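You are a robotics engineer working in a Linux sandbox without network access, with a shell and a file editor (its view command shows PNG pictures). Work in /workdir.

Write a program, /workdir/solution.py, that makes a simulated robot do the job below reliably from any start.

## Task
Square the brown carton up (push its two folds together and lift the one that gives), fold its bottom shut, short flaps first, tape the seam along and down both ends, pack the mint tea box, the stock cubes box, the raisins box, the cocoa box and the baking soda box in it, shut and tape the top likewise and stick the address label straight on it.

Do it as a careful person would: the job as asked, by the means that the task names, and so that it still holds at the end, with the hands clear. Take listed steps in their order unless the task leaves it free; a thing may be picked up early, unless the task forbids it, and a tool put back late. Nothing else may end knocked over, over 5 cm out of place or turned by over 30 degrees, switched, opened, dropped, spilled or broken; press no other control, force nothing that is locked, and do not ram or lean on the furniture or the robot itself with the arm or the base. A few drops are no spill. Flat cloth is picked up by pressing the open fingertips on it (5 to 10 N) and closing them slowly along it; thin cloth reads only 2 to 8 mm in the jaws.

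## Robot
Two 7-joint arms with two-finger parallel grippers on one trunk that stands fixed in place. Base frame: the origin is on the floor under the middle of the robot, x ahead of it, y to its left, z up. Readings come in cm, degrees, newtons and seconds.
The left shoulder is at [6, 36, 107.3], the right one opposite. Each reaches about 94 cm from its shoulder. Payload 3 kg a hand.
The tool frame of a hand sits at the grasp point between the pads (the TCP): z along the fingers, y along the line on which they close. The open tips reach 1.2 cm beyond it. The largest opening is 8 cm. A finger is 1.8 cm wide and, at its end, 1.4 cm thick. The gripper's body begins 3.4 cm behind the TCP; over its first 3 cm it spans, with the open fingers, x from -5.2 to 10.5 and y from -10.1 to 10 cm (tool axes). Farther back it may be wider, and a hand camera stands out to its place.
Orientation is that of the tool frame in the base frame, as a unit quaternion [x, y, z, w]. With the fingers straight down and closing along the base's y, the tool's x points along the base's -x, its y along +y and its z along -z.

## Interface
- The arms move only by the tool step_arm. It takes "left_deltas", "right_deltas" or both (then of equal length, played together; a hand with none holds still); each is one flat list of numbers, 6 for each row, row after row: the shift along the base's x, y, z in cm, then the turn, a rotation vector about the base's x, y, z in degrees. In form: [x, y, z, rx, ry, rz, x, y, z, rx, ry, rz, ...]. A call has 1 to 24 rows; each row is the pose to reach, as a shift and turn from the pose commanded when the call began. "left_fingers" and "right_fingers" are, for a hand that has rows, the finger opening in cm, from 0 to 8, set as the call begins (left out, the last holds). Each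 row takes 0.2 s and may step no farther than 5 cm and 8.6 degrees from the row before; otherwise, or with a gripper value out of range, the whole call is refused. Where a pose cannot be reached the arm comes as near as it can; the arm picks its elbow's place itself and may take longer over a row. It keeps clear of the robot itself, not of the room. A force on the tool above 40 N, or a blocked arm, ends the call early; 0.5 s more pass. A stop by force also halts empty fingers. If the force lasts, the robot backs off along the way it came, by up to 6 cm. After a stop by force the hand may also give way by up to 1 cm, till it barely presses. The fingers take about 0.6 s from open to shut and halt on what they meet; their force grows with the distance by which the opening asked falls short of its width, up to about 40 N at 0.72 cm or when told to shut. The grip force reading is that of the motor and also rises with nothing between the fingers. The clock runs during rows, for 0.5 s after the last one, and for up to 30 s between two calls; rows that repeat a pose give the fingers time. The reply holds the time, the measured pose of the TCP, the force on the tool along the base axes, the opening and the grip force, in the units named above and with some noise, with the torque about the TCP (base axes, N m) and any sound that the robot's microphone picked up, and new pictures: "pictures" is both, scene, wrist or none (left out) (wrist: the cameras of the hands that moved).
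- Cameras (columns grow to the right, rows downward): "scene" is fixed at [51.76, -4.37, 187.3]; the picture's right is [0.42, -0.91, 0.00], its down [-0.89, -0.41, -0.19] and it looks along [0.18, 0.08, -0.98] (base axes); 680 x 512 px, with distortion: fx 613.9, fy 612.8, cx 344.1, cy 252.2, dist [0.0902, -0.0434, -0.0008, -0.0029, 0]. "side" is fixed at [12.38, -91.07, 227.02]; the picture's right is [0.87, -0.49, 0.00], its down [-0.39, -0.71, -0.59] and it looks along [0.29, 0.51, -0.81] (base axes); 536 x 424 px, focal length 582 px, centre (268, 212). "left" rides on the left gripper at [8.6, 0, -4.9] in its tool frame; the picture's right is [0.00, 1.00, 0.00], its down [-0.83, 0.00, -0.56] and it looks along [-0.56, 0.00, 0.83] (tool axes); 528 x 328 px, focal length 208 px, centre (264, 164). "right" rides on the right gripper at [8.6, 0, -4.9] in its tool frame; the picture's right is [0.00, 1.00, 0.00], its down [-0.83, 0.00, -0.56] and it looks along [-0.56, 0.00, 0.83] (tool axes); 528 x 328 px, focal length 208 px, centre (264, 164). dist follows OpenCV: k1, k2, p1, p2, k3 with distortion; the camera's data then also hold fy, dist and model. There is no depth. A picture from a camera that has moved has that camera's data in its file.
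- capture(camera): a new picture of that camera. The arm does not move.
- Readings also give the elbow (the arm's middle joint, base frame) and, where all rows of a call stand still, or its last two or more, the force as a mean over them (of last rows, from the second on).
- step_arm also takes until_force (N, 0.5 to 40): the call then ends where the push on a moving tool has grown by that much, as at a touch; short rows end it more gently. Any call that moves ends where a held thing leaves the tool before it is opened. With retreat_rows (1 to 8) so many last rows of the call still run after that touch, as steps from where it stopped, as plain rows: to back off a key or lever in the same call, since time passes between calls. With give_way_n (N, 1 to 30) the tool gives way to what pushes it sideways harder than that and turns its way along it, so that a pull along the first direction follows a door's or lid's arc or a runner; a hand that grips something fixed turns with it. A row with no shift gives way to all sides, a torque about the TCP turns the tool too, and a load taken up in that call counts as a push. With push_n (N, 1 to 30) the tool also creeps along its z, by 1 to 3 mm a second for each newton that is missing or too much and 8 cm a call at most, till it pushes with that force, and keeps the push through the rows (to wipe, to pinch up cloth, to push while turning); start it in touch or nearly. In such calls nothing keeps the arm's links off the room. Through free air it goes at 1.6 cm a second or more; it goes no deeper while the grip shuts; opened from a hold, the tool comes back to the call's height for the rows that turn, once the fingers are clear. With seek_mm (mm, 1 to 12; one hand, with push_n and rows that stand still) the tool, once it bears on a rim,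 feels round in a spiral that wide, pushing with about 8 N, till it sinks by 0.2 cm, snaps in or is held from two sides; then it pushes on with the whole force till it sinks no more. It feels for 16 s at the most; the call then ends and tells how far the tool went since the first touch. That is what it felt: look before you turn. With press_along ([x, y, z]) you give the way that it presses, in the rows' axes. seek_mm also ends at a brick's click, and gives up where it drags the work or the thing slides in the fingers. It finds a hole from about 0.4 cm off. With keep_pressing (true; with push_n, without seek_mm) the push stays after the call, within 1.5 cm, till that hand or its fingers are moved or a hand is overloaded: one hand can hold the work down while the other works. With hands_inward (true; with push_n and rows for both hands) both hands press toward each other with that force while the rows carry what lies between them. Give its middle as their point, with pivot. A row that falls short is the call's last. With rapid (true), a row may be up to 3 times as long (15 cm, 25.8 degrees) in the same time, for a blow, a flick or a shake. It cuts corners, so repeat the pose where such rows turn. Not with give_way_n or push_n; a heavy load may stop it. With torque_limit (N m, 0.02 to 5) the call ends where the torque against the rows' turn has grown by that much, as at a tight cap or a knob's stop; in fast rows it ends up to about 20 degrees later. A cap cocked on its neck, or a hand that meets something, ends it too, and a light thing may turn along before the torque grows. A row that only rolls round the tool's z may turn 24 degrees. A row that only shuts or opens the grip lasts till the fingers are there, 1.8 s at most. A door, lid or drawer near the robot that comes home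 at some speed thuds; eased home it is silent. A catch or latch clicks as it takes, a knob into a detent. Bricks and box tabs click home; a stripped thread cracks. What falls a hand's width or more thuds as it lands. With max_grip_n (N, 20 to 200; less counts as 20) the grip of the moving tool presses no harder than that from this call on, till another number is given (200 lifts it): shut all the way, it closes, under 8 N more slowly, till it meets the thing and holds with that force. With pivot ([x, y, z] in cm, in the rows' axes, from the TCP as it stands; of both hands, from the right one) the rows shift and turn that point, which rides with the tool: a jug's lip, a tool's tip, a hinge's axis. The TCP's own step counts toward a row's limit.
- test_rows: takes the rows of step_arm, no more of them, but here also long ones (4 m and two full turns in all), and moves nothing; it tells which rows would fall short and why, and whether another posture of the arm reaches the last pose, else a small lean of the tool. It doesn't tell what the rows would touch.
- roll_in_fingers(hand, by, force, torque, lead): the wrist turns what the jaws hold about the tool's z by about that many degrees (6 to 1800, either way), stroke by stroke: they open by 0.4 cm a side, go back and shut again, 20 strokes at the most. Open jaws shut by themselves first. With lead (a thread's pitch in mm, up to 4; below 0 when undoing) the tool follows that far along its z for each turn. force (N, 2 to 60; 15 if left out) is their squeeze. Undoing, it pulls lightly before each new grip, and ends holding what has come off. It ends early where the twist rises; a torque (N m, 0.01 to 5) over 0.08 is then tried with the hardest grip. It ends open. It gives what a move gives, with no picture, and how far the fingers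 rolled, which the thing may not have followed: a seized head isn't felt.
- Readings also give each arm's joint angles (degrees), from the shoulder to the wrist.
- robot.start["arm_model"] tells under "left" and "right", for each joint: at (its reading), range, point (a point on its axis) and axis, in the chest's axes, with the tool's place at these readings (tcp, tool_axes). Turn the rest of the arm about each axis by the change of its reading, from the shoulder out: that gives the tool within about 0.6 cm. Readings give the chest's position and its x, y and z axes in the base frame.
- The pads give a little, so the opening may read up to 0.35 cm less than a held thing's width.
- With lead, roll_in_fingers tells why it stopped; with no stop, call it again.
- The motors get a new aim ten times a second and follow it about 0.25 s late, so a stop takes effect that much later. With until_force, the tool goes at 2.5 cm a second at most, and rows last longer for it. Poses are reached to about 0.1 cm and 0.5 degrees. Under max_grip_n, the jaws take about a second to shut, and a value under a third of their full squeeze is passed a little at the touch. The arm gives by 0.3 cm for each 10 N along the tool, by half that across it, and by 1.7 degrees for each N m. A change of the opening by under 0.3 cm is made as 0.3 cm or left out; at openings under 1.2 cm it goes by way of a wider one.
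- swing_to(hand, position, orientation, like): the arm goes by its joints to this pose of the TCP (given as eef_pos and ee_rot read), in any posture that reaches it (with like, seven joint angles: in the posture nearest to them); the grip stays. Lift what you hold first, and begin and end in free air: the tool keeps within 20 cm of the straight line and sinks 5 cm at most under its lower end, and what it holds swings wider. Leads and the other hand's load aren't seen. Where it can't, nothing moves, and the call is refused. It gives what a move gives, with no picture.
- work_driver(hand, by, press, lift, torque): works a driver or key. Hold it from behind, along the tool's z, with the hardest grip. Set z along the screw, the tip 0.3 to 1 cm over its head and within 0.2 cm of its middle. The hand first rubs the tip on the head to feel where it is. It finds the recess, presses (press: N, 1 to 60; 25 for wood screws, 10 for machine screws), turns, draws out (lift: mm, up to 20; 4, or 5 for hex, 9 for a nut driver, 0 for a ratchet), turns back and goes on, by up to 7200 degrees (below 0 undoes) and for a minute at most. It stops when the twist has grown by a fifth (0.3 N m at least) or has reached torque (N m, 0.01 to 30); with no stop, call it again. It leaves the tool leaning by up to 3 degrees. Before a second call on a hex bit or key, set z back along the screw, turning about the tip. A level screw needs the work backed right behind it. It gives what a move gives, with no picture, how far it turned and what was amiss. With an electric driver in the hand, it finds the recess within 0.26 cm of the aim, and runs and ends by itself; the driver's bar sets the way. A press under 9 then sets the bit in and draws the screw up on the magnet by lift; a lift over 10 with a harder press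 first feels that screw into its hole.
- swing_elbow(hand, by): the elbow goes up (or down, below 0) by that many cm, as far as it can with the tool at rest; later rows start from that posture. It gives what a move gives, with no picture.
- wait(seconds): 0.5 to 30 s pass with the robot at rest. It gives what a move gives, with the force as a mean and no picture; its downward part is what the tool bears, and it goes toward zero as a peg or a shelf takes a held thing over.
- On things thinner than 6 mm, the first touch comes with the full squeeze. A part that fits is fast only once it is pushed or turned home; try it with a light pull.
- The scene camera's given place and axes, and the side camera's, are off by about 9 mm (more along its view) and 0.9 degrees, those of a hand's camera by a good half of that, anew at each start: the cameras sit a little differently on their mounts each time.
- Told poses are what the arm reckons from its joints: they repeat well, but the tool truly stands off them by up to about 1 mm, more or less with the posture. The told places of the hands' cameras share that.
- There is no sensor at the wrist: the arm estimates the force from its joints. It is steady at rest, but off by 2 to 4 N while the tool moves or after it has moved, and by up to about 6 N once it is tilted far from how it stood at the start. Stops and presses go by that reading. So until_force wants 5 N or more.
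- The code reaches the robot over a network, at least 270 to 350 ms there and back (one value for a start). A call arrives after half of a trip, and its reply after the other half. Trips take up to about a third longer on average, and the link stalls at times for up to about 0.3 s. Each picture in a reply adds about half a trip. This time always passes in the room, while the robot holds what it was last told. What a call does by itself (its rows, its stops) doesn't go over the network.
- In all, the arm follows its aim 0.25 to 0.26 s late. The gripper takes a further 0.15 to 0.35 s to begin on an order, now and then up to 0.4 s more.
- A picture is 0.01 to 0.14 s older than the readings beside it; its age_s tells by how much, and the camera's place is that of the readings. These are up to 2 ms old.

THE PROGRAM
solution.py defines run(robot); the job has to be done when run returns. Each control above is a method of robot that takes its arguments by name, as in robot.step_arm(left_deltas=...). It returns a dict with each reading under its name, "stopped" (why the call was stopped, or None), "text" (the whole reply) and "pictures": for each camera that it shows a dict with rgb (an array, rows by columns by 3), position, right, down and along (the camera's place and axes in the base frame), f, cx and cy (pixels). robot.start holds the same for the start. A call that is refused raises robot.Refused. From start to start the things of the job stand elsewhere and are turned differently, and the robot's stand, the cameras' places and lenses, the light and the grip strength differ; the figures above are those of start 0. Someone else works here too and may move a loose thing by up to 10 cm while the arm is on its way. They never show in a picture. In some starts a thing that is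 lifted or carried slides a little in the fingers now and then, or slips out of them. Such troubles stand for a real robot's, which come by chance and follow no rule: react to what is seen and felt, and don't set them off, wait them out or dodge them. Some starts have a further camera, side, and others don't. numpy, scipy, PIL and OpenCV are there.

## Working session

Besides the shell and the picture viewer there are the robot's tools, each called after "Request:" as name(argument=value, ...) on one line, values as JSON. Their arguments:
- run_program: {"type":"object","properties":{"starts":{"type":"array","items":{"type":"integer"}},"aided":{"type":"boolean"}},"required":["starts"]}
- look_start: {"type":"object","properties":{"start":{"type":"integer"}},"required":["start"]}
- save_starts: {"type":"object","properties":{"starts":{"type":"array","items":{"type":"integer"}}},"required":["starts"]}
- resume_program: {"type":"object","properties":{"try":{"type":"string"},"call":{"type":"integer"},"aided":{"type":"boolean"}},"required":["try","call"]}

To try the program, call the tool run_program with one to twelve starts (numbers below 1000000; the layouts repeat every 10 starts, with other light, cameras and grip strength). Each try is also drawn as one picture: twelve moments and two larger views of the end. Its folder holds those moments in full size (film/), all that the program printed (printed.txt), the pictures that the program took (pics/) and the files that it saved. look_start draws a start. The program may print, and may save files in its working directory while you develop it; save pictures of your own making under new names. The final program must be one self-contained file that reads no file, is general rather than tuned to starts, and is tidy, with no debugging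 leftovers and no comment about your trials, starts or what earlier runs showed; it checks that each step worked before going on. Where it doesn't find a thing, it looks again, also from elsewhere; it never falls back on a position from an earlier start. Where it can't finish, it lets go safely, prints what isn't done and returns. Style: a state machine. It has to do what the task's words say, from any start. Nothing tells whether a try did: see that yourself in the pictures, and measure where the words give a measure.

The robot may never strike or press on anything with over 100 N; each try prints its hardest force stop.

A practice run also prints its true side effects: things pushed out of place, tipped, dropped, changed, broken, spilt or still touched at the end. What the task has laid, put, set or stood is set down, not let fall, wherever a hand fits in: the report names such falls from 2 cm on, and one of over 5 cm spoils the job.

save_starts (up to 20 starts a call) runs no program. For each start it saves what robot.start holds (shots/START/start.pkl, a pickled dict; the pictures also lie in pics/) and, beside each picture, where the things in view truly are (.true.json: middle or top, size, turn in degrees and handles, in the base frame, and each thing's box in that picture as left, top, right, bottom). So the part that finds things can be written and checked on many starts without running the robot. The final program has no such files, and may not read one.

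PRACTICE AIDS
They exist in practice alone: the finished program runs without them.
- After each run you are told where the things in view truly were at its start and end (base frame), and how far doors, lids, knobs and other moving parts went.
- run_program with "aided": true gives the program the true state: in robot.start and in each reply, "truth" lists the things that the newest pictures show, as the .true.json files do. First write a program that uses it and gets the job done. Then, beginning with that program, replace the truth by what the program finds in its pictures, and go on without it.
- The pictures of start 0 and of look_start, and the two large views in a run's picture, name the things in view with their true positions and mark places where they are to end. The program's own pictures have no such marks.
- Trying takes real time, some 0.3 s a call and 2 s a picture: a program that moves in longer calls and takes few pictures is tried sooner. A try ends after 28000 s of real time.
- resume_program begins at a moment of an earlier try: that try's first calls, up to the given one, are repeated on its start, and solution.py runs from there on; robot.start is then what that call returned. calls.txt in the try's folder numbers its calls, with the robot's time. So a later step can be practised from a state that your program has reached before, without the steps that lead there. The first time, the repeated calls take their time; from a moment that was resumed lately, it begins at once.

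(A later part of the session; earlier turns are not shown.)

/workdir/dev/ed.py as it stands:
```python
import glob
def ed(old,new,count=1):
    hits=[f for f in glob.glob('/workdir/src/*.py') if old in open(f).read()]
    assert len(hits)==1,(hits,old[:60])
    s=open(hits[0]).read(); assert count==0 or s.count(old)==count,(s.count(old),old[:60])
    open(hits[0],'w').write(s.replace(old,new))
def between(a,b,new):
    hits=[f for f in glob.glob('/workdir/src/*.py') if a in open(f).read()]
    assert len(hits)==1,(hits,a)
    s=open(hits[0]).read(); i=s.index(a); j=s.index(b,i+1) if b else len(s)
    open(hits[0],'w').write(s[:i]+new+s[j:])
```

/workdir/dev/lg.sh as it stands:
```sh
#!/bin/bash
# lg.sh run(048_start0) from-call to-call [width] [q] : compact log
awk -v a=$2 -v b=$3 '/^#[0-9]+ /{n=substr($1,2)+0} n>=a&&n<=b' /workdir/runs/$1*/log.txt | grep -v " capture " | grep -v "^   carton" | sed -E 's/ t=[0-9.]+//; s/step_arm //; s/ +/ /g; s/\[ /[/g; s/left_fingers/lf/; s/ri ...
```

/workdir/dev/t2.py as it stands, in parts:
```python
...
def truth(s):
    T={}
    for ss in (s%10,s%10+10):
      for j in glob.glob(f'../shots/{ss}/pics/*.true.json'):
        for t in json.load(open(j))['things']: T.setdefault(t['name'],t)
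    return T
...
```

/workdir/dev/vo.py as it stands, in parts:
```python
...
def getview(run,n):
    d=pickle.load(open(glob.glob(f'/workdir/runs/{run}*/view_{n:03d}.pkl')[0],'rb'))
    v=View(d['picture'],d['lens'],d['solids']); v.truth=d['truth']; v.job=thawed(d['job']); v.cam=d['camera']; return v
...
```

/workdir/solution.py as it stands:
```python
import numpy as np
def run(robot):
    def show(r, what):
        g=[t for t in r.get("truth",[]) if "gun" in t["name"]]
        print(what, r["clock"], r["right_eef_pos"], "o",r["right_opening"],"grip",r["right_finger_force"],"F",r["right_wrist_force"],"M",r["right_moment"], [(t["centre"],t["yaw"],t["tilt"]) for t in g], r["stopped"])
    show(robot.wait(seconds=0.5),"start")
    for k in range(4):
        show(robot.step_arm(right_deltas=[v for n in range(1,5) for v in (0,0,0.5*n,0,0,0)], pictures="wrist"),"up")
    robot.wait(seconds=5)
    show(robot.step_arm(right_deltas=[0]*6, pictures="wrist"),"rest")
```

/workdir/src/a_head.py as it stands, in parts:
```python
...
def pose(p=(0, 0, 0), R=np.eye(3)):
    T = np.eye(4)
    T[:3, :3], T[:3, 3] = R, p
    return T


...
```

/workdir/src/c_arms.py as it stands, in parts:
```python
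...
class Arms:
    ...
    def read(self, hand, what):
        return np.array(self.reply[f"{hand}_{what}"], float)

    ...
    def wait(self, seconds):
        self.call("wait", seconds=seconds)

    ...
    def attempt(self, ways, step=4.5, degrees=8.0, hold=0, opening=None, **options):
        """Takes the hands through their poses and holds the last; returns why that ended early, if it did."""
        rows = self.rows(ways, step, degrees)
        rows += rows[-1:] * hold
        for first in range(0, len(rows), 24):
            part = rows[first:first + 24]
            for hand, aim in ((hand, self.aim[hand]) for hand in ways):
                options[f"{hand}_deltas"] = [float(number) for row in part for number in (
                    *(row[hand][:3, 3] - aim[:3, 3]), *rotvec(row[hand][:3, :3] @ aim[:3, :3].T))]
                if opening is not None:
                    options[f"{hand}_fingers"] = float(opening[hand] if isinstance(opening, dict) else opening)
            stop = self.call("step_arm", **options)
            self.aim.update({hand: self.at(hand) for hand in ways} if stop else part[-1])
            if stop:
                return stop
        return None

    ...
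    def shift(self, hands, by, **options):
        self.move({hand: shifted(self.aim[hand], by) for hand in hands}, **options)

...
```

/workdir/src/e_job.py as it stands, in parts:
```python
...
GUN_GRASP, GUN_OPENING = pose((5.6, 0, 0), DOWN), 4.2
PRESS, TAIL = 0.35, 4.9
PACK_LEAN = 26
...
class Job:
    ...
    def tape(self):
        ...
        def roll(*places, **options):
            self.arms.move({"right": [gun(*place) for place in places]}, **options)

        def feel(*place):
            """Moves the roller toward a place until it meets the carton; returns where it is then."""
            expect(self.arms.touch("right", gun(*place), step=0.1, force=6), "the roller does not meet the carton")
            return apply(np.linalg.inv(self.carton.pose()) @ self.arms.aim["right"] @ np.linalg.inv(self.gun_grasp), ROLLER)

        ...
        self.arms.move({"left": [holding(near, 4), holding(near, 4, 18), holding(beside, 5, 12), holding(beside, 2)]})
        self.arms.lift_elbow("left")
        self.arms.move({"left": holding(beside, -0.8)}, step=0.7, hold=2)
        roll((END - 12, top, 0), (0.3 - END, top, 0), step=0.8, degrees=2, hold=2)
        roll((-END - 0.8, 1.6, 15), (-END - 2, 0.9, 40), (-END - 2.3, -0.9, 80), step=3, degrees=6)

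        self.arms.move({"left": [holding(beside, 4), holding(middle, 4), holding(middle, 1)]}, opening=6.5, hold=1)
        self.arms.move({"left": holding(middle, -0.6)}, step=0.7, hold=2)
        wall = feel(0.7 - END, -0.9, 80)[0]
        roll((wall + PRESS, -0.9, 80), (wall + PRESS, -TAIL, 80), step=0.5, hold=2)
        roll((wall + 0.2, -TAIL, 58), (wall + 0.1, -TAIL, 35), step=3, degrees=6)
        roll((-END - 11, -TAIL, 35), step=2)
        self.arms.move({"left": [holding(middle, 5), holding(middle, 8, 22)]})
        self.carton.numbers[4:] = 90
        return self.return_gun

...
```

```bash
cd /workdir/dev; ./lg.sh 052_start16 104 131 260 m
```

```text
#104 |r p=[64.4 -21.5 84.9] F=[-0.9 2.8 -6.4] M=[-0.27, 0.26, -0.13] 
== tape
#105 |r p=[78.7 -9.3 117.6] F=[0.4 2.7 -6.1] M=[0.44, 0.21, -0.27] 
#106 |r p=[83.5 -5.3 113.7] F=[-1.3 1.9 -6.6] M=[0.23, 0.44, -0.55] 
 fit carton 1 views [64.3 -0.8 -13.2 88.1 52.1 96.0 52.1 93.7] -> [64.3 -0.9 -13.3 88.1 52.1 96.0 52.2 93.7] 0.98
#108 |r p=[83.5 -5.3 113.7] F=[-1.1 2.2 -6.8] M=[0.28, 0.37, -0.54] 
#109 swing_elbow hand=right by=25 |r p=[83.4 -5.2 113.8] F=[-2.2 2.1 -5.9] M=[0.34, 0.32, -0.46] right hand OOR: row 1
#110 lf=4.0 |l p=[56.2 1.1 100.3] F=[0.4 -0.8 -0.5] M=[-0.13, 0.37, 0.1] 
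#111 |l p=[56.2 1.1 93.2] F=[0.9 -0.1 9.0] M=[-0.25, 0.3, 0.32] 
#112 |r p=[82.5 -5.2 104.9] F=[-2.6 3.4 -4.5] M=[0.29, -0.05, -0.57] 
#113 |r p=[80.3 -4.6 104.8] F=[-1.4 2.7 -5.1] M=[0.22, 0.4, -0.49] 
#114 |r p=[78.9 -4.4 104.9] F=[3.0 3.0 -4.8] M=[0.07, -0.49, -0.42] heard: rip
#115 |r p=[78.8 -4.3 110.0] F=[2.4 2.7 -3.6] M=[0.1, -0.19, -0.4] heard: rip, rip
#116 |r p=[75.2 -3.4 112.3] F=[-1.2 2.1 -5.3] M=[0.27, 0.25, -0.52] 
#117 until_force=6 |r p=[75.1 -3.4 111.2] F=[-0.4 1.9 -1.7] M=[0.28, 0.2, -0.31] stopped in row 16 TOUCH
#118 |r p=[69.4 -2.0 111.2] F=[-0.1 2.1 3.7] M=[0.34, 0.27, -0.27] heard: rip, rip
#119 |l p=[71.5 2.9 95.9] F=[-0.1 -0.6 0.1] M=[-0.17, 0.01, 0.06] 
#120 |l p=[71.4 2.8 95.9] F=[0.0 -0.5 0.2] M=[-0.18, 0.07, 0.05] 
#121 swing_elbow hand=left by=25 |l p=[71.4 2.8 95.8] F=[-0.4 -1.5 -0.1] M=[-0.31, 0.08, -0.07] left hand OOR: row 1
#122 |l p=[71.4 2.9 93.3] F=[-3.8 0.7 13.4] M=[-0.23, -0.02, 0.28] 
#123 |r p=[56.6 0.9 110.4] F=[-4.8 3.9 -4.7] M=[0.5, 0.88, -0.49] heard: rip, rip, rip
#124 |r p=[34.6 6.1 97.3] F=[-1.9 2.9 -6.0] M=[0.47, 0.26, -0.55] 
#125 lf=6.5 |l p=[67.2 -1.5 94.1] F=[0.3 -0.6 0.4] M=[0.01, 0.08, 0.11] 
#126 |l p=[67.2 -1.5 93.1] F=[-2.0 0.1 9.2] M=[0.02, 0.38, 0.32] 
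#127 until_force=6 |r p=[35.9 5.8 97.2] F=[-3.1 2.4 -6.1] M=[0.39, 0.54, -0.41] heard: rip ; stopped in row 17 TOUCH
#128 |r p=[36.3 5.7 93.3] F=[-1.0 1.3 -5.7] M=[0.12, 0.47, -0.08] 
#129 |r p=[45.1 3.6 103.3] F=[-1.3 3.0 -6.6] M=[0.39, 0.16, -0.42] heard: snap
#130 |r p=[35.2 6.0 103.3] F=[-1.2 2.5 -6.3] M=[0.49, 0.49, -0.43] 
#131 |l p=[72.3 19.9 101.6] F=[-0.5 -0.9 0.7] M=[-0.09, 0.0, 0.06] 
== return_gun
```

```bash
cd /workdir/dev; python3 - <<'E'
from ed import *
ed('''        roll((wall + PRESS, -0.9, 80), (wall + PRESS, -TAIL, 80), step=0.5, hold=2)
        roll((wall + 0.2, -TAIL, 58), (wall + 0.1, -TAIL, 35), step=3, degrees=6)''',
'''        roll((wall + WALL_PRESS, -0.9, 80), step=0.5, hold=2)
        roll((wall + WALL_PRESS, -3, 80), step=0.5, hold=2)
        roll((wall + WALL_PRESS, -TAIL, 80), step=0.5, hold=2)
        roll((wall + 0.6, -TAIL, 58), (wall + 0.3, -TAIL, 35), step=3, degrees=6)''')
ed('PRESS, TAIL = 0.35, 4.9','PRESS, WALL_PRESS, TAIL = 0.35, 1.0, 4.9')
E
./build.py resume=052_start16:104 stop=turn_over,take_gun
```

```text
/workdir/runs/052_start16/state_104_tape.pkl
```

Request:
resume_program(try="runs/052_start16", call=104, aided=true)

```text
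start 16: the program ran to its end; ended at 274 s after 15 calls; force stops 0; side effects: lp carton back bottom is still touched; lp carton front bottom is still touched; picture: runs/054_start16/film.png
truly, at the start (base frame, cm): brown carton middle [64.7, 11.6, 74.2], turned -82.0 degrees; mint tea box middle [60.7, 31.1, 76.0], turned 122.0 degrees; brown carton inside top [60.3, 11.0, 81.8], turned -82.0 degrees; stock cubes box middle [58.1, 41.6, 75.3], turned -165.0 degrees; raisins box middle [73.4, 32.3, 75.6], turned 95.0 degrees; cocoa box middle [70.2, 41.3, 76.0], turned -153.0 degrees; baking soda box middle [86.9, 29.4, 75.5], turned 37.0 degrees; address label middle [63.2, -39.3, 81.5], turned -84.0 degrees; brown carton back wall middle [66.9, -3.2, 75.1], turned to 178.0 degrees (shut 90.0, open 0.0); brown carton back top flap middle [75.6, -1.9, 75.1], turned to 0.0 degrees (shut 90.0, open 0.0); brown carton back bottom flap middle [58.1, -4.5, 75.1], turned to 0.0 degrees (shut 90.0, open 0.0); green tape gun middle [69.1, -23.8, 76.9], turned -1.0 degrees; brown carton front top flap middle [73.5, 12.9, 74.2], turned to 0.0 degrees (shut 90.0, open 0.0); brown carton left wall middle [64.2, 15.1, 74.8], turned to 2.0 degrees (shut 90.0, open 0.0); brown carton front bottom flap middle [55.9, 10.4, 74.2], turned to 0.0 degrees (shut 90.0, open 0.0); brown carton left top flap middle [72.6, 16.3, 74.8], turned to 0.0 degrees (shut 90.0, open 0.0)
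truly, at the end (base frame, cm): brown carton middle [66.0, 6.1, 86.6], turned 169.0 degrees; mint tea box middle [80.9, 41.2, 76.0], turned 89.0 degrees; brown carton inside top [64.5, -1.5, 91.1], turned 169.0 degrees; stock cubes box middle [58.1, 41.6, 75.3], turned -165.0 degrees; raisins box middle [73.4, 32.3, 75.6], turned 95.0 degrees; cocoa box middle [70.2, 41.3, 76.0], turned -153.0 degrees; baking soda box middle [86.9, 29.4, 75.5], turned 37.0 degrees; address label middle [63.2, -39.3, 81.5], turned -84.0 degrees; brown carton right bottom flap middle [57.0, -0.2, 91.2], turned to 91.9 degrees (shut 90.0, open 0.0); brown carton front bottom flap middle [65.3, 2.3, 91.9], turned to 86.5 degrees (shut 90.0, open 0.0); brown carton back bottom flap middle [63.2, -5.1, 91.9], turned to 87.7 degrees (shut 90.0, open 0.0); brown carton back wall middle [62.4, -8.9, 86.6], turned to 92.5 degrees (shut 90.0, open 0.0); brown carton left bottom flap middle [71.5, -2.7, 91.0], turned to 94.5 degrees (shut 90.0, open 0.0); brown carton front top flap middle [66.0, 6.0, 77.8], turned to 1.0 degrees (shut 90.0, open 0.0); brown carton back top flap middle [62.5, -8.8, 77.8], turned to 1.7 degrees (shut 90.0, open 0.0); brown carton left wall middle [75.2, -3.6, 86.6], turned to 87.5 degrees (shut 90.0, open 0.0)
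truly, parts that move: brown carton back wall turns from 90 (shut) to 0 (open) degrees: 178 at the start, 45 to 178 on the way, 92.5 at the end; brown carton back top flap turns from 90 (shut) to 0 (open) degrees: 0 at the start, -0.1 to 1.7 on the way, 1.7 at the end; brown carton back bottom flap turns from 90 (shut) to 0 (open) degrees: 0 at the start, -2.3 to 90.2 on the way, 87.7 at the end; brown carton front top flap turns from 90 (shut) to 0 (open) degrees: 0 at the start, 0 to 1.2 on the way, 1 at the end; brown carton left wall turns from 90 (shut) to 0 (open) degrees: 2 at the start, 2 to 135 on the way, 87.5 at the end; brown carton front bottom flap turns from 90 (shut) to 0 (open) degrees: 0 at the start, -1.5 to 90.1 on the way, 86.5 at the end; brown carton left top flap turns from 90 (shut) to 0 (open) degrees: 0 at the start, 0 to 0 on the way, 0 at the end; brown carton left bottom flap turns from 90 (shut) to 0 (open) degrees: 0 at the start, 0 to 156.6 on the way, 94.5 at the end
tape: the roller does not meet the carton
Giving up: a move ended early: stopped in row 10 (right hand): the held thing left the tool; the commanded pose is now the measured one
Not done: tape its bottom; pack the boxes; fold its top shut; tape its top; stick the label on
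```

```bash
cd /workdir/dev; ./lg.sh 054_start16 104 131 260 m
```

```text
#105 |r p=[78.7 -9.3 117.6] F=[-0.1 2.6 -6.1] M=[0.42, 0.25, -0.3] 
#106 |r p=[83.4 -5.3 113.8] F=[-1.3 1.7 -6.9] M=[0.24, 0.39, -0.58] 
 fit carton 1 views [64.3 -0.8 -13.2 88.1 52.1 96.0 52.1 93.7] -> [64.3 -0.9 -13.3 88.1 52.1 96.0 52.2 93.7] 0.96
#108 |r p=[83.4 -5.3 113.8] F=[-1.1 2.3 -6.8] M=[0.33, 0.25, -0.54] 
#109 swing_elbow hand=right by=25 |r p=[83.4 -5.3 113.8] F=[-1.8 2.3 -5.4] M=[0.34, 0.27, -0.47] right hand OOR: row 1
#110 lf=4.0 |l p=[56.1 1.2 100.3] F=[0.7 -1.1 -0.4] M=[0.08, 0.22, 0.11] 
#111 |l p=[56.2 1.1 93.3] F=[1.6 0.0 9.4] M=[-0.24, 0.36, -0.02] 
#112 |r p=[82.4 -5.1 105.0] F=[-0.8 3.7 -5.6] M=[0.15, 0.47, -0.39] 
#113 |r p=[80.3 -4.7 105.0] F=[1.1 1.6 -2.3] M=[0.12, 0.05, -0.19] 
#114 |r p=[78.8 -4.3 105.2] F=[0.6 2.3 2.0] M=[0.28, -0.07, -0.57] 
#115 |r p=[78.8 -4.3 109.8] F=[0.9 1.7 -6.6] M=[0.22, -0.06, -0.23] 
#116 |r p=[75.2 -3.4 112.3] F=[1.9 2.3 -5.7] M=[0.25, -0.15, -0.28] 
#117 until_force=6 |r p=[75.2 -3.4 109.9] F=[1.0 2.4 -4.5] M=[0.15, 0.01, -0.24] 
#118 until_force=6 |r p=[75.2 -3.4 109.6] F=[0.6 2.5 -4.9] M=[0.21, 0.1, -0.3] 
!! the roller does not meet the carton
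#119 |r p=[72.0 -8.4 116.7] F=[-0.8 0.9 -1.2] M=[0.23, 0.03, -0.29] heard: thud ; stopped in row 10 (right hand): the held thing left the tool; 
```

View /workdir/runs/054_start16/film.png

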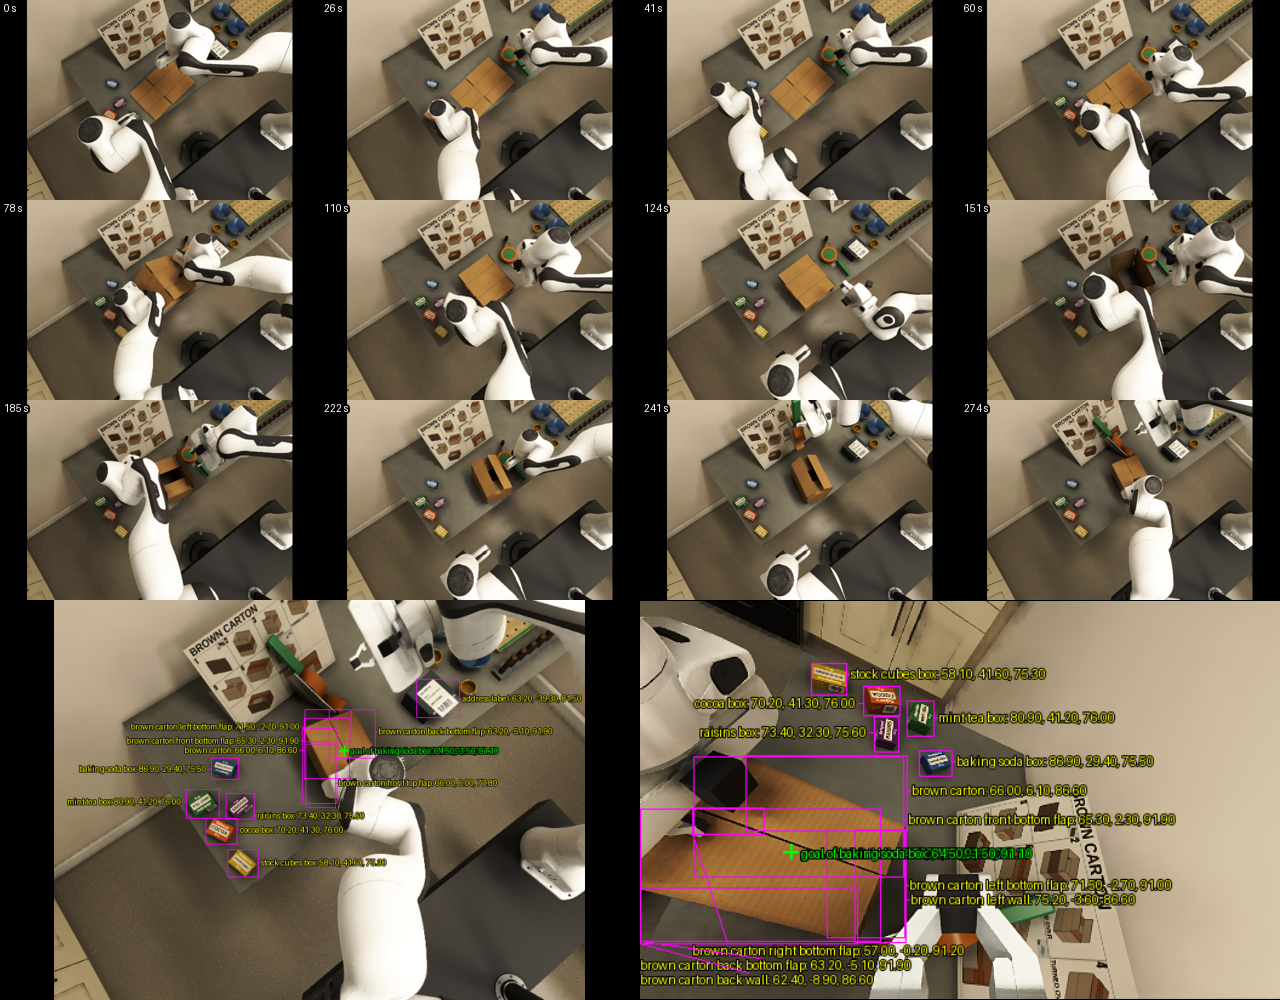

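Request:
resume_program(try="runs/052_start16", call=104, aided=true)

```text
start 16: the program ran to its end; ended at 372 s after 55 calls; force stops 0; side effects: none; picture: runs/055_start16/film.png
truly, at the start (base frame, cm): brown carton middle [64.7, 11.6, 74.2], turned -82.0 degrees; mint tea box middle [60.7, 31.1, 76.0], turned 122.0 degrees; brown carton inside top [60.3, 11.0, 81.8], turned -82.0 degrees; stock cubes box middle [58.1, 41.6, 75.3], turned -165.0 degrees; raisins box middle [73.4, 32.3, 75.6], turned 95.0 degrees; cocoa box middle [70.2, 41.3, 76.0], turned -153.0 degrees; baking soda box middle [86.9, 29.4, 75.5], turned 37.0 degrees; address label middle [63.2, -39.3, 81.5], turned -84.0 degrees; brown carton back wall middle [66.9, -3.2, 75.1], turned to 178.0 degrees (shut 90.0, open 0.0); brown carton back top flap middle [75.6, -1.9, 75.1], turned to 0.0 degrees (shut 90.0, open 0.0); brown carton back bottom flap middle [58.1, -4.5, 75.1], turned to 0.0 degrees (shut 90.0, open 0.0); green tape gun middle [69.1, -23.8, 76.9], turned -1.0 degrees; brown carton front top flap middle [73.5, 12.9, 74.2], turned to 0.0 degrees (shut 90.0, open 0.0); brown carton left wall middle [64.2, 15.1, 74.8], turned to 2.0 degrees (shut 90.0, open 0.0); brown carton front bottom flap middle [55.9, 10.4, 74.2], turned to 0.0 degrees (shut 90.0, open 0.0); brown carton left top flap middle [72.6, 16.3, 74.8], turned to 0.0 degrees (shut 90.0, open 0.0)
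truly, at the end (base frame, cm): brown carton middle [67.2, 5.8, 86.6], turned 170.0 degrees; mint tea box middle [80.9, 41.2, 76.0], turned 89.0 degrees; brown carton inside top [65.9, -1.8, 91.1], turned 170.0 degrees; stock cubes box middle [58.1, 41.6, 75.3], turned -165.0 degrees; raisins box middle [73.4, 32.3, 75.6], turned 95.0 degrees; cocoa box middle [70.2, 41.3, 76.0], turned -153.0 degrees; baking soda box middle [86.9, 29.4, 75.5], turned 37.0 degrees; address label middle [63.2, -39.3, 81.5], turned -84.0 degrees; brown carton back bottom flap middle [64.7, -5.5, 91.7], turned to 90.2 degrees (shut 90.0, open 0.0); brown carton front bottom flap middle [66.5, 2.0, 91.7], turned to 90.4 degrees (shut 90.0, open 0.0); brown carton right bottom flap middle [58.3, -0.6, 91.2], turned to 91.9 degrees (shut 90.0, open 0.0); brown carton back wall middle [64.1, -9.3, 86.6], turned to 92.1 degrees (shut 90.0, open 0.0); brown carton right wall middle [54.6, 0.1, 86.6], turned to 87.9 degrees (shut 90.0, open 0.0); brown carton left bottom flap middle [72.9, -2.9, 91.0], turned to 94.4 degrees (shut 90.0, open 0.0); brown carton back top flap middle [64.1, -9.2, 77.8], turned to 1.3 degrees (shut 90.0, open 0.0); brown carton front top flap middle [67.2, 5.7, 77.8], turned to 1.2 degrees (shut 90.0, open 0.0)
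truly, parts that move: brown carton back wall turns from 90 (shut) to 0 (open) degrees: 178 at the start, 91.9 to 178 on the way, 92.1 at the end; brown carton back top flap turns from 90 (shut) to 0 (open) degrees: 0 at the start, 0 to 1.3 on the way, 1.3 at the end; brown carton back bottom flap turns from 90 (shut) to 0 (open) degrees: 0 at the start, 0 to 90.4 on the way, 90.2 at the end; brown carton front top flap turns from 90 (shut) to 0 (open) degrees: 0 at the start, 0 to 1.4 on the way, 1.2 at the end; brown carton left wall turns from 90 (shut) to 0 (open) degrees: 2 at the start, 2 to 87.9 on the way, 87.9 at the end; brown carton front bottom flap turns from 90 (shut) to 0 (open) degrees: 0 at the start, 0 to 90.5 on the way, 90.4 at the end; brown carton left top flap turns from 90 (shut) to 0 (open) degrees: 0 at the start, 0 to 0 on the way, 0 at the end; brown carton left bottom flap turns from 90 (shut) to 0 (open) degrees: 94.5 at the start, 94.4 to 94.5 on the way, 94.4 at the end
check_tape: tape is missing
halted
```

```bash
cd /workdir/dev; ./lg.sh 055_start16 108 160 200 | head -50
```

```text
#108 |r p=[83.4 -5.3 113.8] F=[-0.9 2.3 -6.7] 
#109 swing_elbow hand=right by=25 |r p=[83.4 -5.3 113.8] F=[-1.5 2.4 -5.5] right hand OOR: row 1
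#110 lf=4.0 |l p=[56.1 1.2 100.3] F=[0.9 -1.2 -0.4] 
#111 |l p=[56.1 1.0 93.3] F=[1.5 -0.1 9.3] 
#112 |r p=[82.4 -5.2 104.9] F=[-0.5 3.8 -5.9] 
#113 |r p=[80.2 -4.6 104.9] F=[-0.3 2.6 -5.9] 
#114 |r p=[79.0 -4.4 104.9] F=[2.4 2.5 -5.3] heard: rip
#115 |r p=[78.8 -4.3 109.9] F=[2.4 1.5 -5.3] heard: rip
#116 |r p=[75.2 -3.4 112.3] F=[0.3 2.6 -5.9] 
#117 until_force=6 |r p=[75.2 -3.4 111.2] F=[-0.2 3.5 -2.4] heard: rip ; stopped in row 16 TOUCH
#118 |r p=[69.4 -2.0 111.2] F=[-0.6 1.6 4.1] heard: rip, rip
#119 |l p=[71.4 2.8 95.8] F=[-0.7 -1.3 0.5] 
#120 |l p=[71.5 2.8 95.8] F=[-0.9 -0.8 0.6] 
#121 swing_elbow hand=left by=25 |l p=[71.5 2.8 95.8] F=[-1.1 -1.2 0.2] left hand OOR: row 1
#122 |l p=[71.4 2.8 93.3] F=[-2.8 0.8 13.1] 
#123 |r p=[56.6 1.0 110.4] F=[-3.7 2.9 -1.8] heard: rip, rip, rip
#124 |r p=[34.5 6.1 97.3] F=[-1.9 1.3 -5.3] 
#125 lf=6.5 |l p=[67.2 -1.5 94.1] F=[0.2 -0.8 0.5] 
#126 |l p=[67.2 -1.5 93.0] F=[0.2 -2.3 9.1] 
#127 until_force=6 |r p=[35.8 5.9 97.2] F=[-1.8 3.1 -5.2] heard: rip ; stopped in row 17 TOUCH
#128 |r p=[36.8 5.6 97.3] F=[-1.4 2.1 -4.8] 
#129 |r p=[36.7 5.7 95.2] F=[-0.7 2.9 -5.8] 
#130 |r p=[36.7 5.7 93.3] F=[-1.6 3.0 -5.8] 
#131 |r p=[45.3 3.6 103.3] F=[-2.4 3.7 -5.4] 
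#132 |r p=[35.2 5.9 103.3] F=[-2.2 2.6 -6.2] heard: snap
#133 |l p=[72.3 19.9 101.7] F=[0.4 -1.3 0.4] 
== return_gun
#134 |r p=[64.5 -21.4 93.8] F=[-3.7 2.9 -4.0] 
#135 |r p=[64.5 -21.4 79.8] F=[-0.9 1.6 -2.6] 
#136 until_force=7 |r p=[64.6 -21.5 77.0] F=[-1.9 2.5 -2.5] stopped in row 18 TOUCH
#137 rf=4.2 |r p=[64.5 -21.5 77.0] F=[-1.3 2.1 0.0] 
#138 |r p=[64.5 -21.5 82.0] F=[-1.4 1.8 -0.8] 
#139 |r p=[64.4 -21.5 81.8] F=[-1.4 2.0 -0.1] 
#140 until_force=10 |r p=[64.4 -21.5 78.4] F=[-1.3 0.9 -0.9] 
#141 rf=0.0 |r p=[64.3 -21.5 78.4] F=[-1.0 0.1 -0.4] 
#142 |r p=[65.4 -25.5 78.4] F=[-1.9 1.7 1.0] 
#143 rf=4.2 |r p=[65.4 -25.5 78.4] F=[-1.6 1.9 -0.1] 
#144 |r p=[65.4 -25.5 83.4] F=[-0.3 2.0 -1.9] 
== check_tape
#145 |l p=[59.4 15.7 107.9] F=[0.6 -1.9 0.8] |r p=[52.6 -13.4 108.0] F=[-0.8 0.3 0.5] 
 fit carton 3 views [64.3 -0.8 -13.2 88.1 90.0 90.0 90.0 90.0] -> [65.4 -1.6 -11.2 87.5 88.6 90.0 87.2 90.0] 0.81
#149 |r p=[36.0 -34.0 105.9] F=[-1.3 1.7 -0.3] 
#150 lf=8.0 |l p=[53.2 0.8 99.8] F=[1.2 -0.2 0.8] 
#152 |l p=[36.0 34.1 105.9] F=[0.3 -0.8 0.2] 
#153 rf=8.0 |r p=[77.5 -4.1 99.8] F=[-1.1 1.3 -1.3] 
!! tape is missing
#155 |l p=[36.0 34.0 106.] F=[-0.3 -0.3 1.4] |r p=[36.0 -33.9 106.0] F=[-2.6 0.7 -1.1] 
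#156 |l p=[59.8 14.7 108.0] F=[0.4 -0.6 0.7] |r p=[53.9 -14.5 108.0] F=[-2.6 2.0 -1.4] 
 fit carton 3 views [65.4 -1.6 -11.2 87.5 90.0 90.0 90.0 90.0] -> [65.4 -1.6 -10.9 88.0 89.3 91.9 87.2 90.0] 0.84
```

```bash
cd /workdir/dev; cat > p2.py <<'E'
A=job.arms; A.aim={h:A.at(h) for h in HANDS}
C=job.carton.pose(); ax=C[:3,0]
def show(tag):
    r=A.robot.capture(camera="scene"); T={t['name']:t for t in r['truth']}
    w=T.get('brown carton right wall') or T.get('brown carton back wall')
    print(tag,'L',A.read('left','eef_pos'),A.read('left','wrist_force'),'R',A.read('right','eef_pos'),A.read('right','wrist_force'),w['name'][13:],w['middle'])
A.wait(1); show('start')
A.shift(['right'],ax*0.8,step=0.4); show('a')
for k in range(8):
    A.shift(['right'],ax*0.3,step=0.3); show(k)
A.wait(2); show('w')
raise Halt
E
./build.py resume=055_start16:104 patch=@p2.py
```

```text
/workdir/runs/055_start16/state_104_tape.pkl
```

Request:
resume_program(try="runs/055_start16", call=22, aided=true)

```text
start 16: the program ran to its end; ended at 44 s after 2 calls; force stops 0; side effects: lp tea is still touched; picture: runs/056_start16/film.png
truly, at the start (base frame, cm): brown carton middle [64.7, 11.6, 74.2], turned -82.0 degrees; mint tea box middle [60.7, 31.1, 76.0], turned 122.0 degrees; brown carton inside top [60.3, 11.0, 81.8], turned -82.0 degrees; stock cubes box middle [58.1, 41.6, 75.3], turned -165.0 degrees; raisins box middle [73.4, 32.3, 75.6], turned 95.0 degrees; cocoa box middle [70.2, 41.3, 76.0], turned -153.0 degrees; baking soda box middle [86.9, 29.4, 75.5], turned 37.0 degrees; address label middle [63.2, -39.3, 81.5], turned -84.0 degrees; brown carton back wall middle [66.9, -3.2, 75.1], turned to 178.0 degrees (shut 90.0, open 0.0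); brown carton back top flap middle [75.6, -1.9, 75.1], turned to 0.0 degrees (shut 90.0, open 0.0); brown carton back bottom flap middle [58.1, -4.5, 75.1], turned to 0.0 degrees (shut 90.0, open 0.0); green tape gun middle [69.1, -23.8, 76.9], turned -1.0 degrees; brown carton front top flap middle [73.5, 12.9, 74.2], turned to 0.0 degrees (shut 90.0, open 0.0); brown carton left wall middle [64.2, 15.1, 74.8], turned to 2.0 degrees (shut 90.0, open 0.0); brown carton front bottom flap middle [55.9, 10.4, 74.2], turned to 0.0 degrees (shut 90.0, open 0.0); brown carton left top flap middle [72.6, 16.3, 74.8], turned to 0.0 degrees (shut 90.0, open 0.0)
truly, at the end (base frame, cm): brown carton middle [64.7, 11.6, 74.2], turned -82.0 degrees; mint tea box middle [80.9, 41.2, 76.0], turned 89.0 degrees; brown carton inside top [60.3, 11.0, 81.8], turned -82.0 degrees; stock cubes box middle [58.1, 41.6, 75.3], turned -165.0 degrees; raisins box middle [73.4, 32.3, 75.6], turned 95.0 degrees; cocoa box middle [70.2, 41.3, 76.0], turned -153.0 degrees; baking soda box middle [86.9, 29.4, 75.5], turned 37.0 degrees; address label middle [63.2, -39.3, 81.5], turned -84.0 degrees; green tape gun middle [69.1, -23.8, 76.9], turned -1.0 degrees; brown carton right bottom flap middle [58.9, -7.9, 74.4], turned to -0.0 degrees (shut 90.0, open 0.0); brown carton right wall middle [67.4, -6.7, 74.4], turned to 2.0 degrees (shut 90.0, open 0.0); brown carton back bottom flap middle [58.1, -4.5, 75.1], turned to 0.0 degrees (shut 90.0, open 0.0); brown carton back wall middle [66.9, -3.2, 75.1], turned to 178.0 degrees (shut 90.0, open 0.0); brown carton left top flap middle [72.6, 16.3, 74.8], turned to 0.0 degrees (shut 90.0, open 0.0); label feeder middle [65.8, -39.1, 77.7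], turned -84.0 degrees; brown carton right top flap middle [75.8, -5.5, 74.4], turned to -0.0 degrees (shut 90.0, open 0.0)
truly, parts that move: brown carton back wall turns from 90 (shut) to 0 (open) degrees: 178 at the start, 178 to 178 on the way, 178 at the end; brown carton back top flap turns from 90 (shut) to 0 (open) degrees: 0 at the start, 0 to 0 on the way, 0 at the end; brown carton back bottom flap turns from 90 (shut) to 0 (open) degrees: 0 at the start, 0 to 0 on the way, 0 at the end; brown carton front top flap turns from 90 (shut) to 0 (open) degrees: 0 at the start, 0 to 0 on the way, 0 at the end; brown carton left wall turns from 90 (shut) to 0 (open) degrees: 2 at the start, 2 to 2 on the way, 2 at the end; brown carton front bottom flap turns from 90 (shut) to 0 (open) degrees: 0 at the start, 0 to 0 on the way, 0 at the end; brown carton left top flap turns from 90 (shut) to 0 (open) degrees: 0 at the start, 0 to 0 on the way, 0 at the end; brown carton left bottom flap turns from 90 (shut) to 0 (open) degrees: 0 at the start, 0 to 0 on the way, 0 at the end
show: < <module>: < run:exec(PATCH, globals() | dict(job=job)) KeyError('middle')
```

```bash
cd /workdir/runs; head -5 055_start16/calls.txt | cut -c1-150; tail -3 055_start16/calls.txt | cut -c1-150
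```

```text
1 3.9 s step_arm
2 4.2 s capture
3 8.5 s step_arm
4 8.8 s capture
5 9.3 s capture
157 370.2 s capture
158 370.7 s capture
159 371.2 s capture
```

```bash
cd /workdir/dev; python3 -c "
exec(open('vo.py').read())
v=getview('055_start16',107); print(v.truth['brown carton back wall']); print(v.truth['green tape gun'])"; sed -i "s/w\['middle'\]/[x for k,x in w.items() if 'middle' in k or 'pos' in k]/" p2.py; ./build.py resume=055_start16:104 patch=@p2.py
```

```text
{'name': 'brown carton back wall', 'centre': [62.6, -8.4, 86.6], 'moves': 'turns', 'axis': [0.0, 0.0, 1.0], 'pivot': [51.9, -5.9, 86.6], 'now': 91.9, 'shut_open': [90.0, 0.0]}
{'name': 'green tape gun', 'centre': [85.1, -5.6, 110.2], 'size': [30.7, 12.5, 5.8], 'yaw': 10.0, 'tilt': 90, 'foot_top_z': [94.8, 125.5], 'handles': [[83.4, -5.2, 119.5]]}
/workdir/runs/055_start16/state_104_tape.pkl
```

Request:
resume_program(try="runs/055_start16", call=126, aided=true)

```text
start 16: the program ran to its end; ended at 316 s after 22 calls; force stops 0; side effects: lp carton back bottom is still touched; lp carton front bottom is still touched; lp gun is still touched; picture: runs/057_start16/film.png
truly, at the start (base frame, cm): brown carton middle [64.7, 11.6, 74.2], turned -82.0 degrees; mint tea box middle [60.7, 31.1, 76.0], turned 122.0 degrees; brown carton inside top [60.3, 11.0, 81.8], turned -82.0 degrees; stock cubes box middle [58.1, 41.6, 75.3], turned -165.0 degrees; raisins box middle [73.4, 32.3, 75.6], turned 95.0 degrees; cocoa box middle [70.2, 41.3, 76.0], turned -153.0 degrees; baking soda box middle [86.9, 29.4, 75.5], turned 37.0 degrees; address label middle [63.2, -39.3, 81.5], turned -84.0 degrees; brown carton back wall middle [66.9, -3.2, 75.1], turned to 178.0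 degrees (shut 90.0, open 0.0); brown carton back top flap middle [75.6, -1.9, 75.1], turned to 0.0 degrees (shut 90.0, open 0.0); brown carton back bottom flap middle [58.1, -4.5, 75.1], turned to 0.0 degrees (shut 90.0, open 0.0); green tape gun middle [69.1, -23.8, 76.9], turned -1.0 degrees; brown carton front top flap middle [73.5, 12.9, 74.2], turned to 0.0 degrees (shut 90.0, open 0.0); brown carton left wall middle [64.2, 15.1, 74.8], turned to 2.0 degrees (shut 90.0, open 0.0); brown carton front bottom flap middle [55.9, 10.4, 74.2], turned to 0.0 degrees (shut 90.0, open 0.0); brown carton left top flap middle [72.6, 16.3, 74.8], turned to 0.0 degrees (shut 90.0, open 0.0)
truly, at the end (base frame, cm): brown carton middle [66.3, 6.1, 86.6], turned 169.0 degrees; mint tea box middle [80.9, 41.2, 76.0], turned 89.0 degrees; stock cubes box middle [58.1, 41.6, 75.3], turned -165.0 degrees; raisins box middle [73.4, 32.3, 75.6], turned 95.0 degrees; cocoa box middle [70.2, 41.3, 76.0], turned -153.0 degrees; baking soda box middle [86.9, 29.4, 75.5], turned 37.0 degrees; address label middle [63.2, -39.3, 81.5], turned -84.0 degrees; brown carton front bottom flap middle [65.6, 2.3, 91.7], turned to 90.4 degrees (shut 90.0, open 0.0); brown carton left bottom flap middle [71.9, -2.7, 91.0], turned to 94.4 degrees (shut 90.0, open 0.0); brown carton back bottom flap middle [63.6, -5.2, 91.7], turned to 90.3 degrees (shut 90.0, open 0.0); green tape gun middle [41.2, 4.8, 97.7], turned -11.0 degrees; brown carton right bottom flap middle [57.3, -0.2, 91.2], turned to 91.9 degrees (shut 90.0, open 0.0); brown carton back wall middle [62.9, -9.0, 86.6], turned to 92.1 degrees (shut 90.0, open 0.0); brown carton right wall middle [53.6, 0.6, 86.6], turned to 87.9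 degrees (shut 90.0, open 0.0); brown carton front top flap middle [66.2, 6.0, 77.8], turned to 0.7 degrees (shut 90.0, open 0.0); brown carton right top flap middle [53.6, 0.6, 78.2], turned to -0.0 degrees (shut 90.0, open 0.0)
truly, parts that move: brown carton back wall turns from 90 (shut) to 0 (open) degrees: 178 at the start, 91.9 to 178 on the way, 92.1 at the end; brown carton back top flap turns from 90 (shut) to 0 (open) degrees: 0 at the start, 0 to 1.3 on the way, 1.3 at the end; brown carton back bottom flap turns from 90 (shut) to 0 (open) degrees: 0 at the start, 0 to 90.4 on the way, 90.3 at the end; brown carton front top flap turns from 90 (shut) to 0 (open) degrees: 0 at the start, 0 to 0.7 on the way, 0.7 at the end; brown carton left wall turns from 90 (shut) to 0 (open) degrees: 2 at the start, 2 to 2 on the way, 2 at the end; brown carton front bottom flap turns from 90 (shut) to 0 (open) degrees: 0 at the start, 0 to 90.4 on the way, 90.4 at the end; brown carton left top flap turns from 90 (shut) to 0 (open) degrees: 0 at the start, 0 to 0 on the way, 0 at the end; brown carton left bottom flap turns from 90 (shut) to 0 (open) degrees: 94.5 at the start, 94.4 to 94.5 on the way, 94.4 at the end
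start L [67.2 -1.6 93.1] [-0.1 -1.5  8.6] R [34.6  6.1 97.3] [-1.8  1.9 -5.4] right wall []
a L [67.2 -1.6 93.1] [ 0.1 -1.7  8.2] R [35.4  5.9 97.3] [-1.6  3.7 -5.5] right wall []
0 L [67.2 -1.6 93.1] [-0.3 -1.4  8.9] R [35.6  5.9 97.3] [-1.1  2.8 -5.4] right wall []
1 L [67.2 -1.6 93.1] [-0.1 -1.9  8.9] R [35.8  5.9 97.2] [-4.   3.2 -5.1] right wall []
2 L [67.4 -1.5 93. ] [ 3.  -2.9  8.2] R [35.9  5.9 97.2] [-8.1  4.6 -4.4] right wall []
3 L [67.4 -1.5 93.1] [ 4.3 -3.3  8. ] R [36.2  5.8 97.2] [-9.4  5.4 -4.9] right wall []
4 L [67.4 -1.5 93.1] [ 4.4 -2.9  7.9] R [36.5  5.7 97.3] [-9.3  6.  -3.9] right wall []
5 L [67.4 -1.5 93.1] [ 4.4 -2.9  7.9] R [36.8  5.6 97.3] [-9.8  5.8 -2.8] right wall []
6 L [67.4 -1.5 93.1] [ 4.6 -3.   7.6] R [37.1  5.6 97.2] [-9.5  5.4 -3.2] right wall []
7 L [67.4 -1.5 93.1] [ 4.5 -3.1  7.8] R [37.4  5.5 97.2] [-8.5  4.4 -3.6] right wall []
w L [67.4 -1.5 93.1] [ 4.6 -3.2  7.9] R [37.4  5.5 97.2] [-8.2  4.4 -3.6] right wall []
halted
```

```bash
cd /workdir/dev; python3 - <<'E'
from ed import *
between('''        wall = feel(0.7 - END, -0.9, 80)[0]''','''        roll((-END - 11, -TAIL, 35), step=2)''','''        roll((-END - 0.45, -0.9, 80), (0.1 - END, -TAIL, 80), step=0.4, hold=1)
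        roll((-END - 0.1, -TAIL, 58), (-END - 0.2, -TAIL, 35), step=3, degrees=6)
''')
ed('PRESS, WALL_PRESS, TAIL = 0.35, 1.0, 4.9','PRESS, TAIL = 0.35, 4.9')
ed("self.aim.update({hand: self.at(hand) for hand in ways} if stop else part[-1])","self.aim.update({hand: self.at(hand) for hand in HANDS} if stop else part[-1])")
E
./build.py resume=052_start16:104 stop=turn_over,take_gun
```

```text
/workdir/runs/052_start16/state_104_tape.pkl
```

Request:
resume_program(try="runs/052_start16", call=104)

```text
start 16: the program ran to its end; ended at 306 s after 28 calls; force stops 0; side effects: lp gun is still touched; picture: runs/058_start16/film.png
truly, at the start (base frame, cm): brown carton middle [64.7, 11.6, 74.2], turned -82.0 degrees; mint tea box middle [60.7, 31.1, 76.0], turned 122.0 degrees; brown carton inside top [60.3, 11.0, 81.8], turned -82.0 degrees; stock cubes box middle [58.1, 41.6, 75.3], turned -165.0 degrees; raisins box middle [73.4, 32.3, 75.6], turned 95.0 degrees; cocoa box middle [70.2, 41.3, 76.0], turned -153.0 degrees; baking soda box middle [86.9, 29.4, 75.5], turned 37.0 degrees; address label middle [63.2, -39.3, 81.5], turned -84.0 degrees; brown carton back wall middle [66.9, -3.2, 75.1], turned to 178.0 degrees (shut 90.0, open 0.0); brown carton back top flap middle [75.6, -1.9, 75.1], turned to 0.0 degrees (shut 90.0, open 0.0); brown carton back bottom flap middle [58.1, -4.5, 75.1], turned to 0.0 degrees (shut 90.0, open 0.0); green tape gun middle [69.1, -23.8, 76.9], turned -1.0 degrees; brown carton front top flap middle [73.5, 12.9, 74.2], turned to 0.0 degrees (shut 90.0, open 0.0); brown carton left wall middle [64.2, 15.1, 74.8], turned to 2.0 degrees (shut 90.0, open 0.0); brown carton front bottom flap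 middle [55.9, 10.4, 74.2], turned to 0.0 degrees (shut 90.0, open 0.0); brown carton left top flap middle [72.6, 16.3, 74.8], turned to 0.0 degrees (shut 90.0, open 0.0)
truly, at the end (base frame, cm): brown carton middle [66.7, 6.3, 86.6], turned 169.0 degrees; mint tea box middle [80.9, 41.2, 76.0], turned 89.0 degrees; stock cubes box middle [58.1, 41.6, 75.3], turned -165.0 degrees; raisins box middle [73.4, 32.3, 75.6], turned 95.0 degrees; cocoa box middle [70.2, 41.3, 76.0], turned -153.0 degrees; baking soda box middle [86.9, 29.4, 75.5], turned 37.0 degrees; address label middle [63.2, -39.3, 81.5], turned -84.0 degrees; brown carton front bottom flap middle [66.0, 2.5, 91.7], turned to 90.4 degrees (shut 90.0, open 0.0); brown carton back bottom flap middle [64.0, -5.0, 91.7], turned to 90.3 degrees (shut 90.0, open 0.0); green tape gun middle [48.6, 2.9, 105.2], turned -13.0 degrees; brown carton left bottom flap middle [72.3, -2.5, 91.0], turned to 94.5 degrees (shut 90.0, open 0.0); brown carton right bottom flap middle [57.7, 0.1, 91.2], turned to 91.9 degrees (shut 90.0, open 0.0); brown carton back wall middle [63.2, -8.7, 86.6], turned to 92.1 degrees (shut 90.0, open 0.0); brown carton right wall middle [54.0, 0.9, 86.6], turned to 87.9 degrees (shut 90.0, open 0.0); brown carton front top flap middle [66.7, 6.2, 77.8], turned to 1.5 degrees (shut 90.0, open 0.0); brown carton right top flap middle [54.0, 1.0, 78.2], turned to -0.0 degrees (shut 90.0, open 0.0)
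truly, parts that move: brown carton back wall turns from 90 (shut) to 0 (open) degrees: 178 at the start, 91.9 to 178 on the way, 92.1 at the end; brown carton back top flap turns from 90 (shut) to 0 (open) degrees: 0 at the start, 0 to 1.3 on the way, 1.3 at the end; brown carton back bottom flap turns from 90 (shut) to 0 (open) degrees: 0 at the start, 0 to 90.4 on the way, 90.3 at the end; brown carton front top flap turns from 90 (shut) to 0 (open) degrees: 0 at the start, 0 to 1.5 on the way, 1.5 at the end; brown carton left wall turns from 90 (shut) to 0 (open) degrees: 2 at the start, 2 to 2 on the way, 2 at the end; brown carton front bottom flap turns from 90 (shut) to 0 (open) degrees: 0 at the start, 0 to 90.5 on the way, 90.4 at the end; brown carton left top flap turns from 90 (shut) to 0 (open) degrees: 0 at the start, 0 to 0 on the way, 0 at the end; brown carton left bottom flap turns from 90 (shut) to 0 (open) degrees: 94.5 at the start, 94.5 to 94.5 on the way, 94.5 at the end
tape: a move ended early: out of reach
Giving up: a swing ended early: refused: it found no way there; nothing moved
Not done: tape its bottom; pack the boxes; fold its top shut; tape its top; stick the label on
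```

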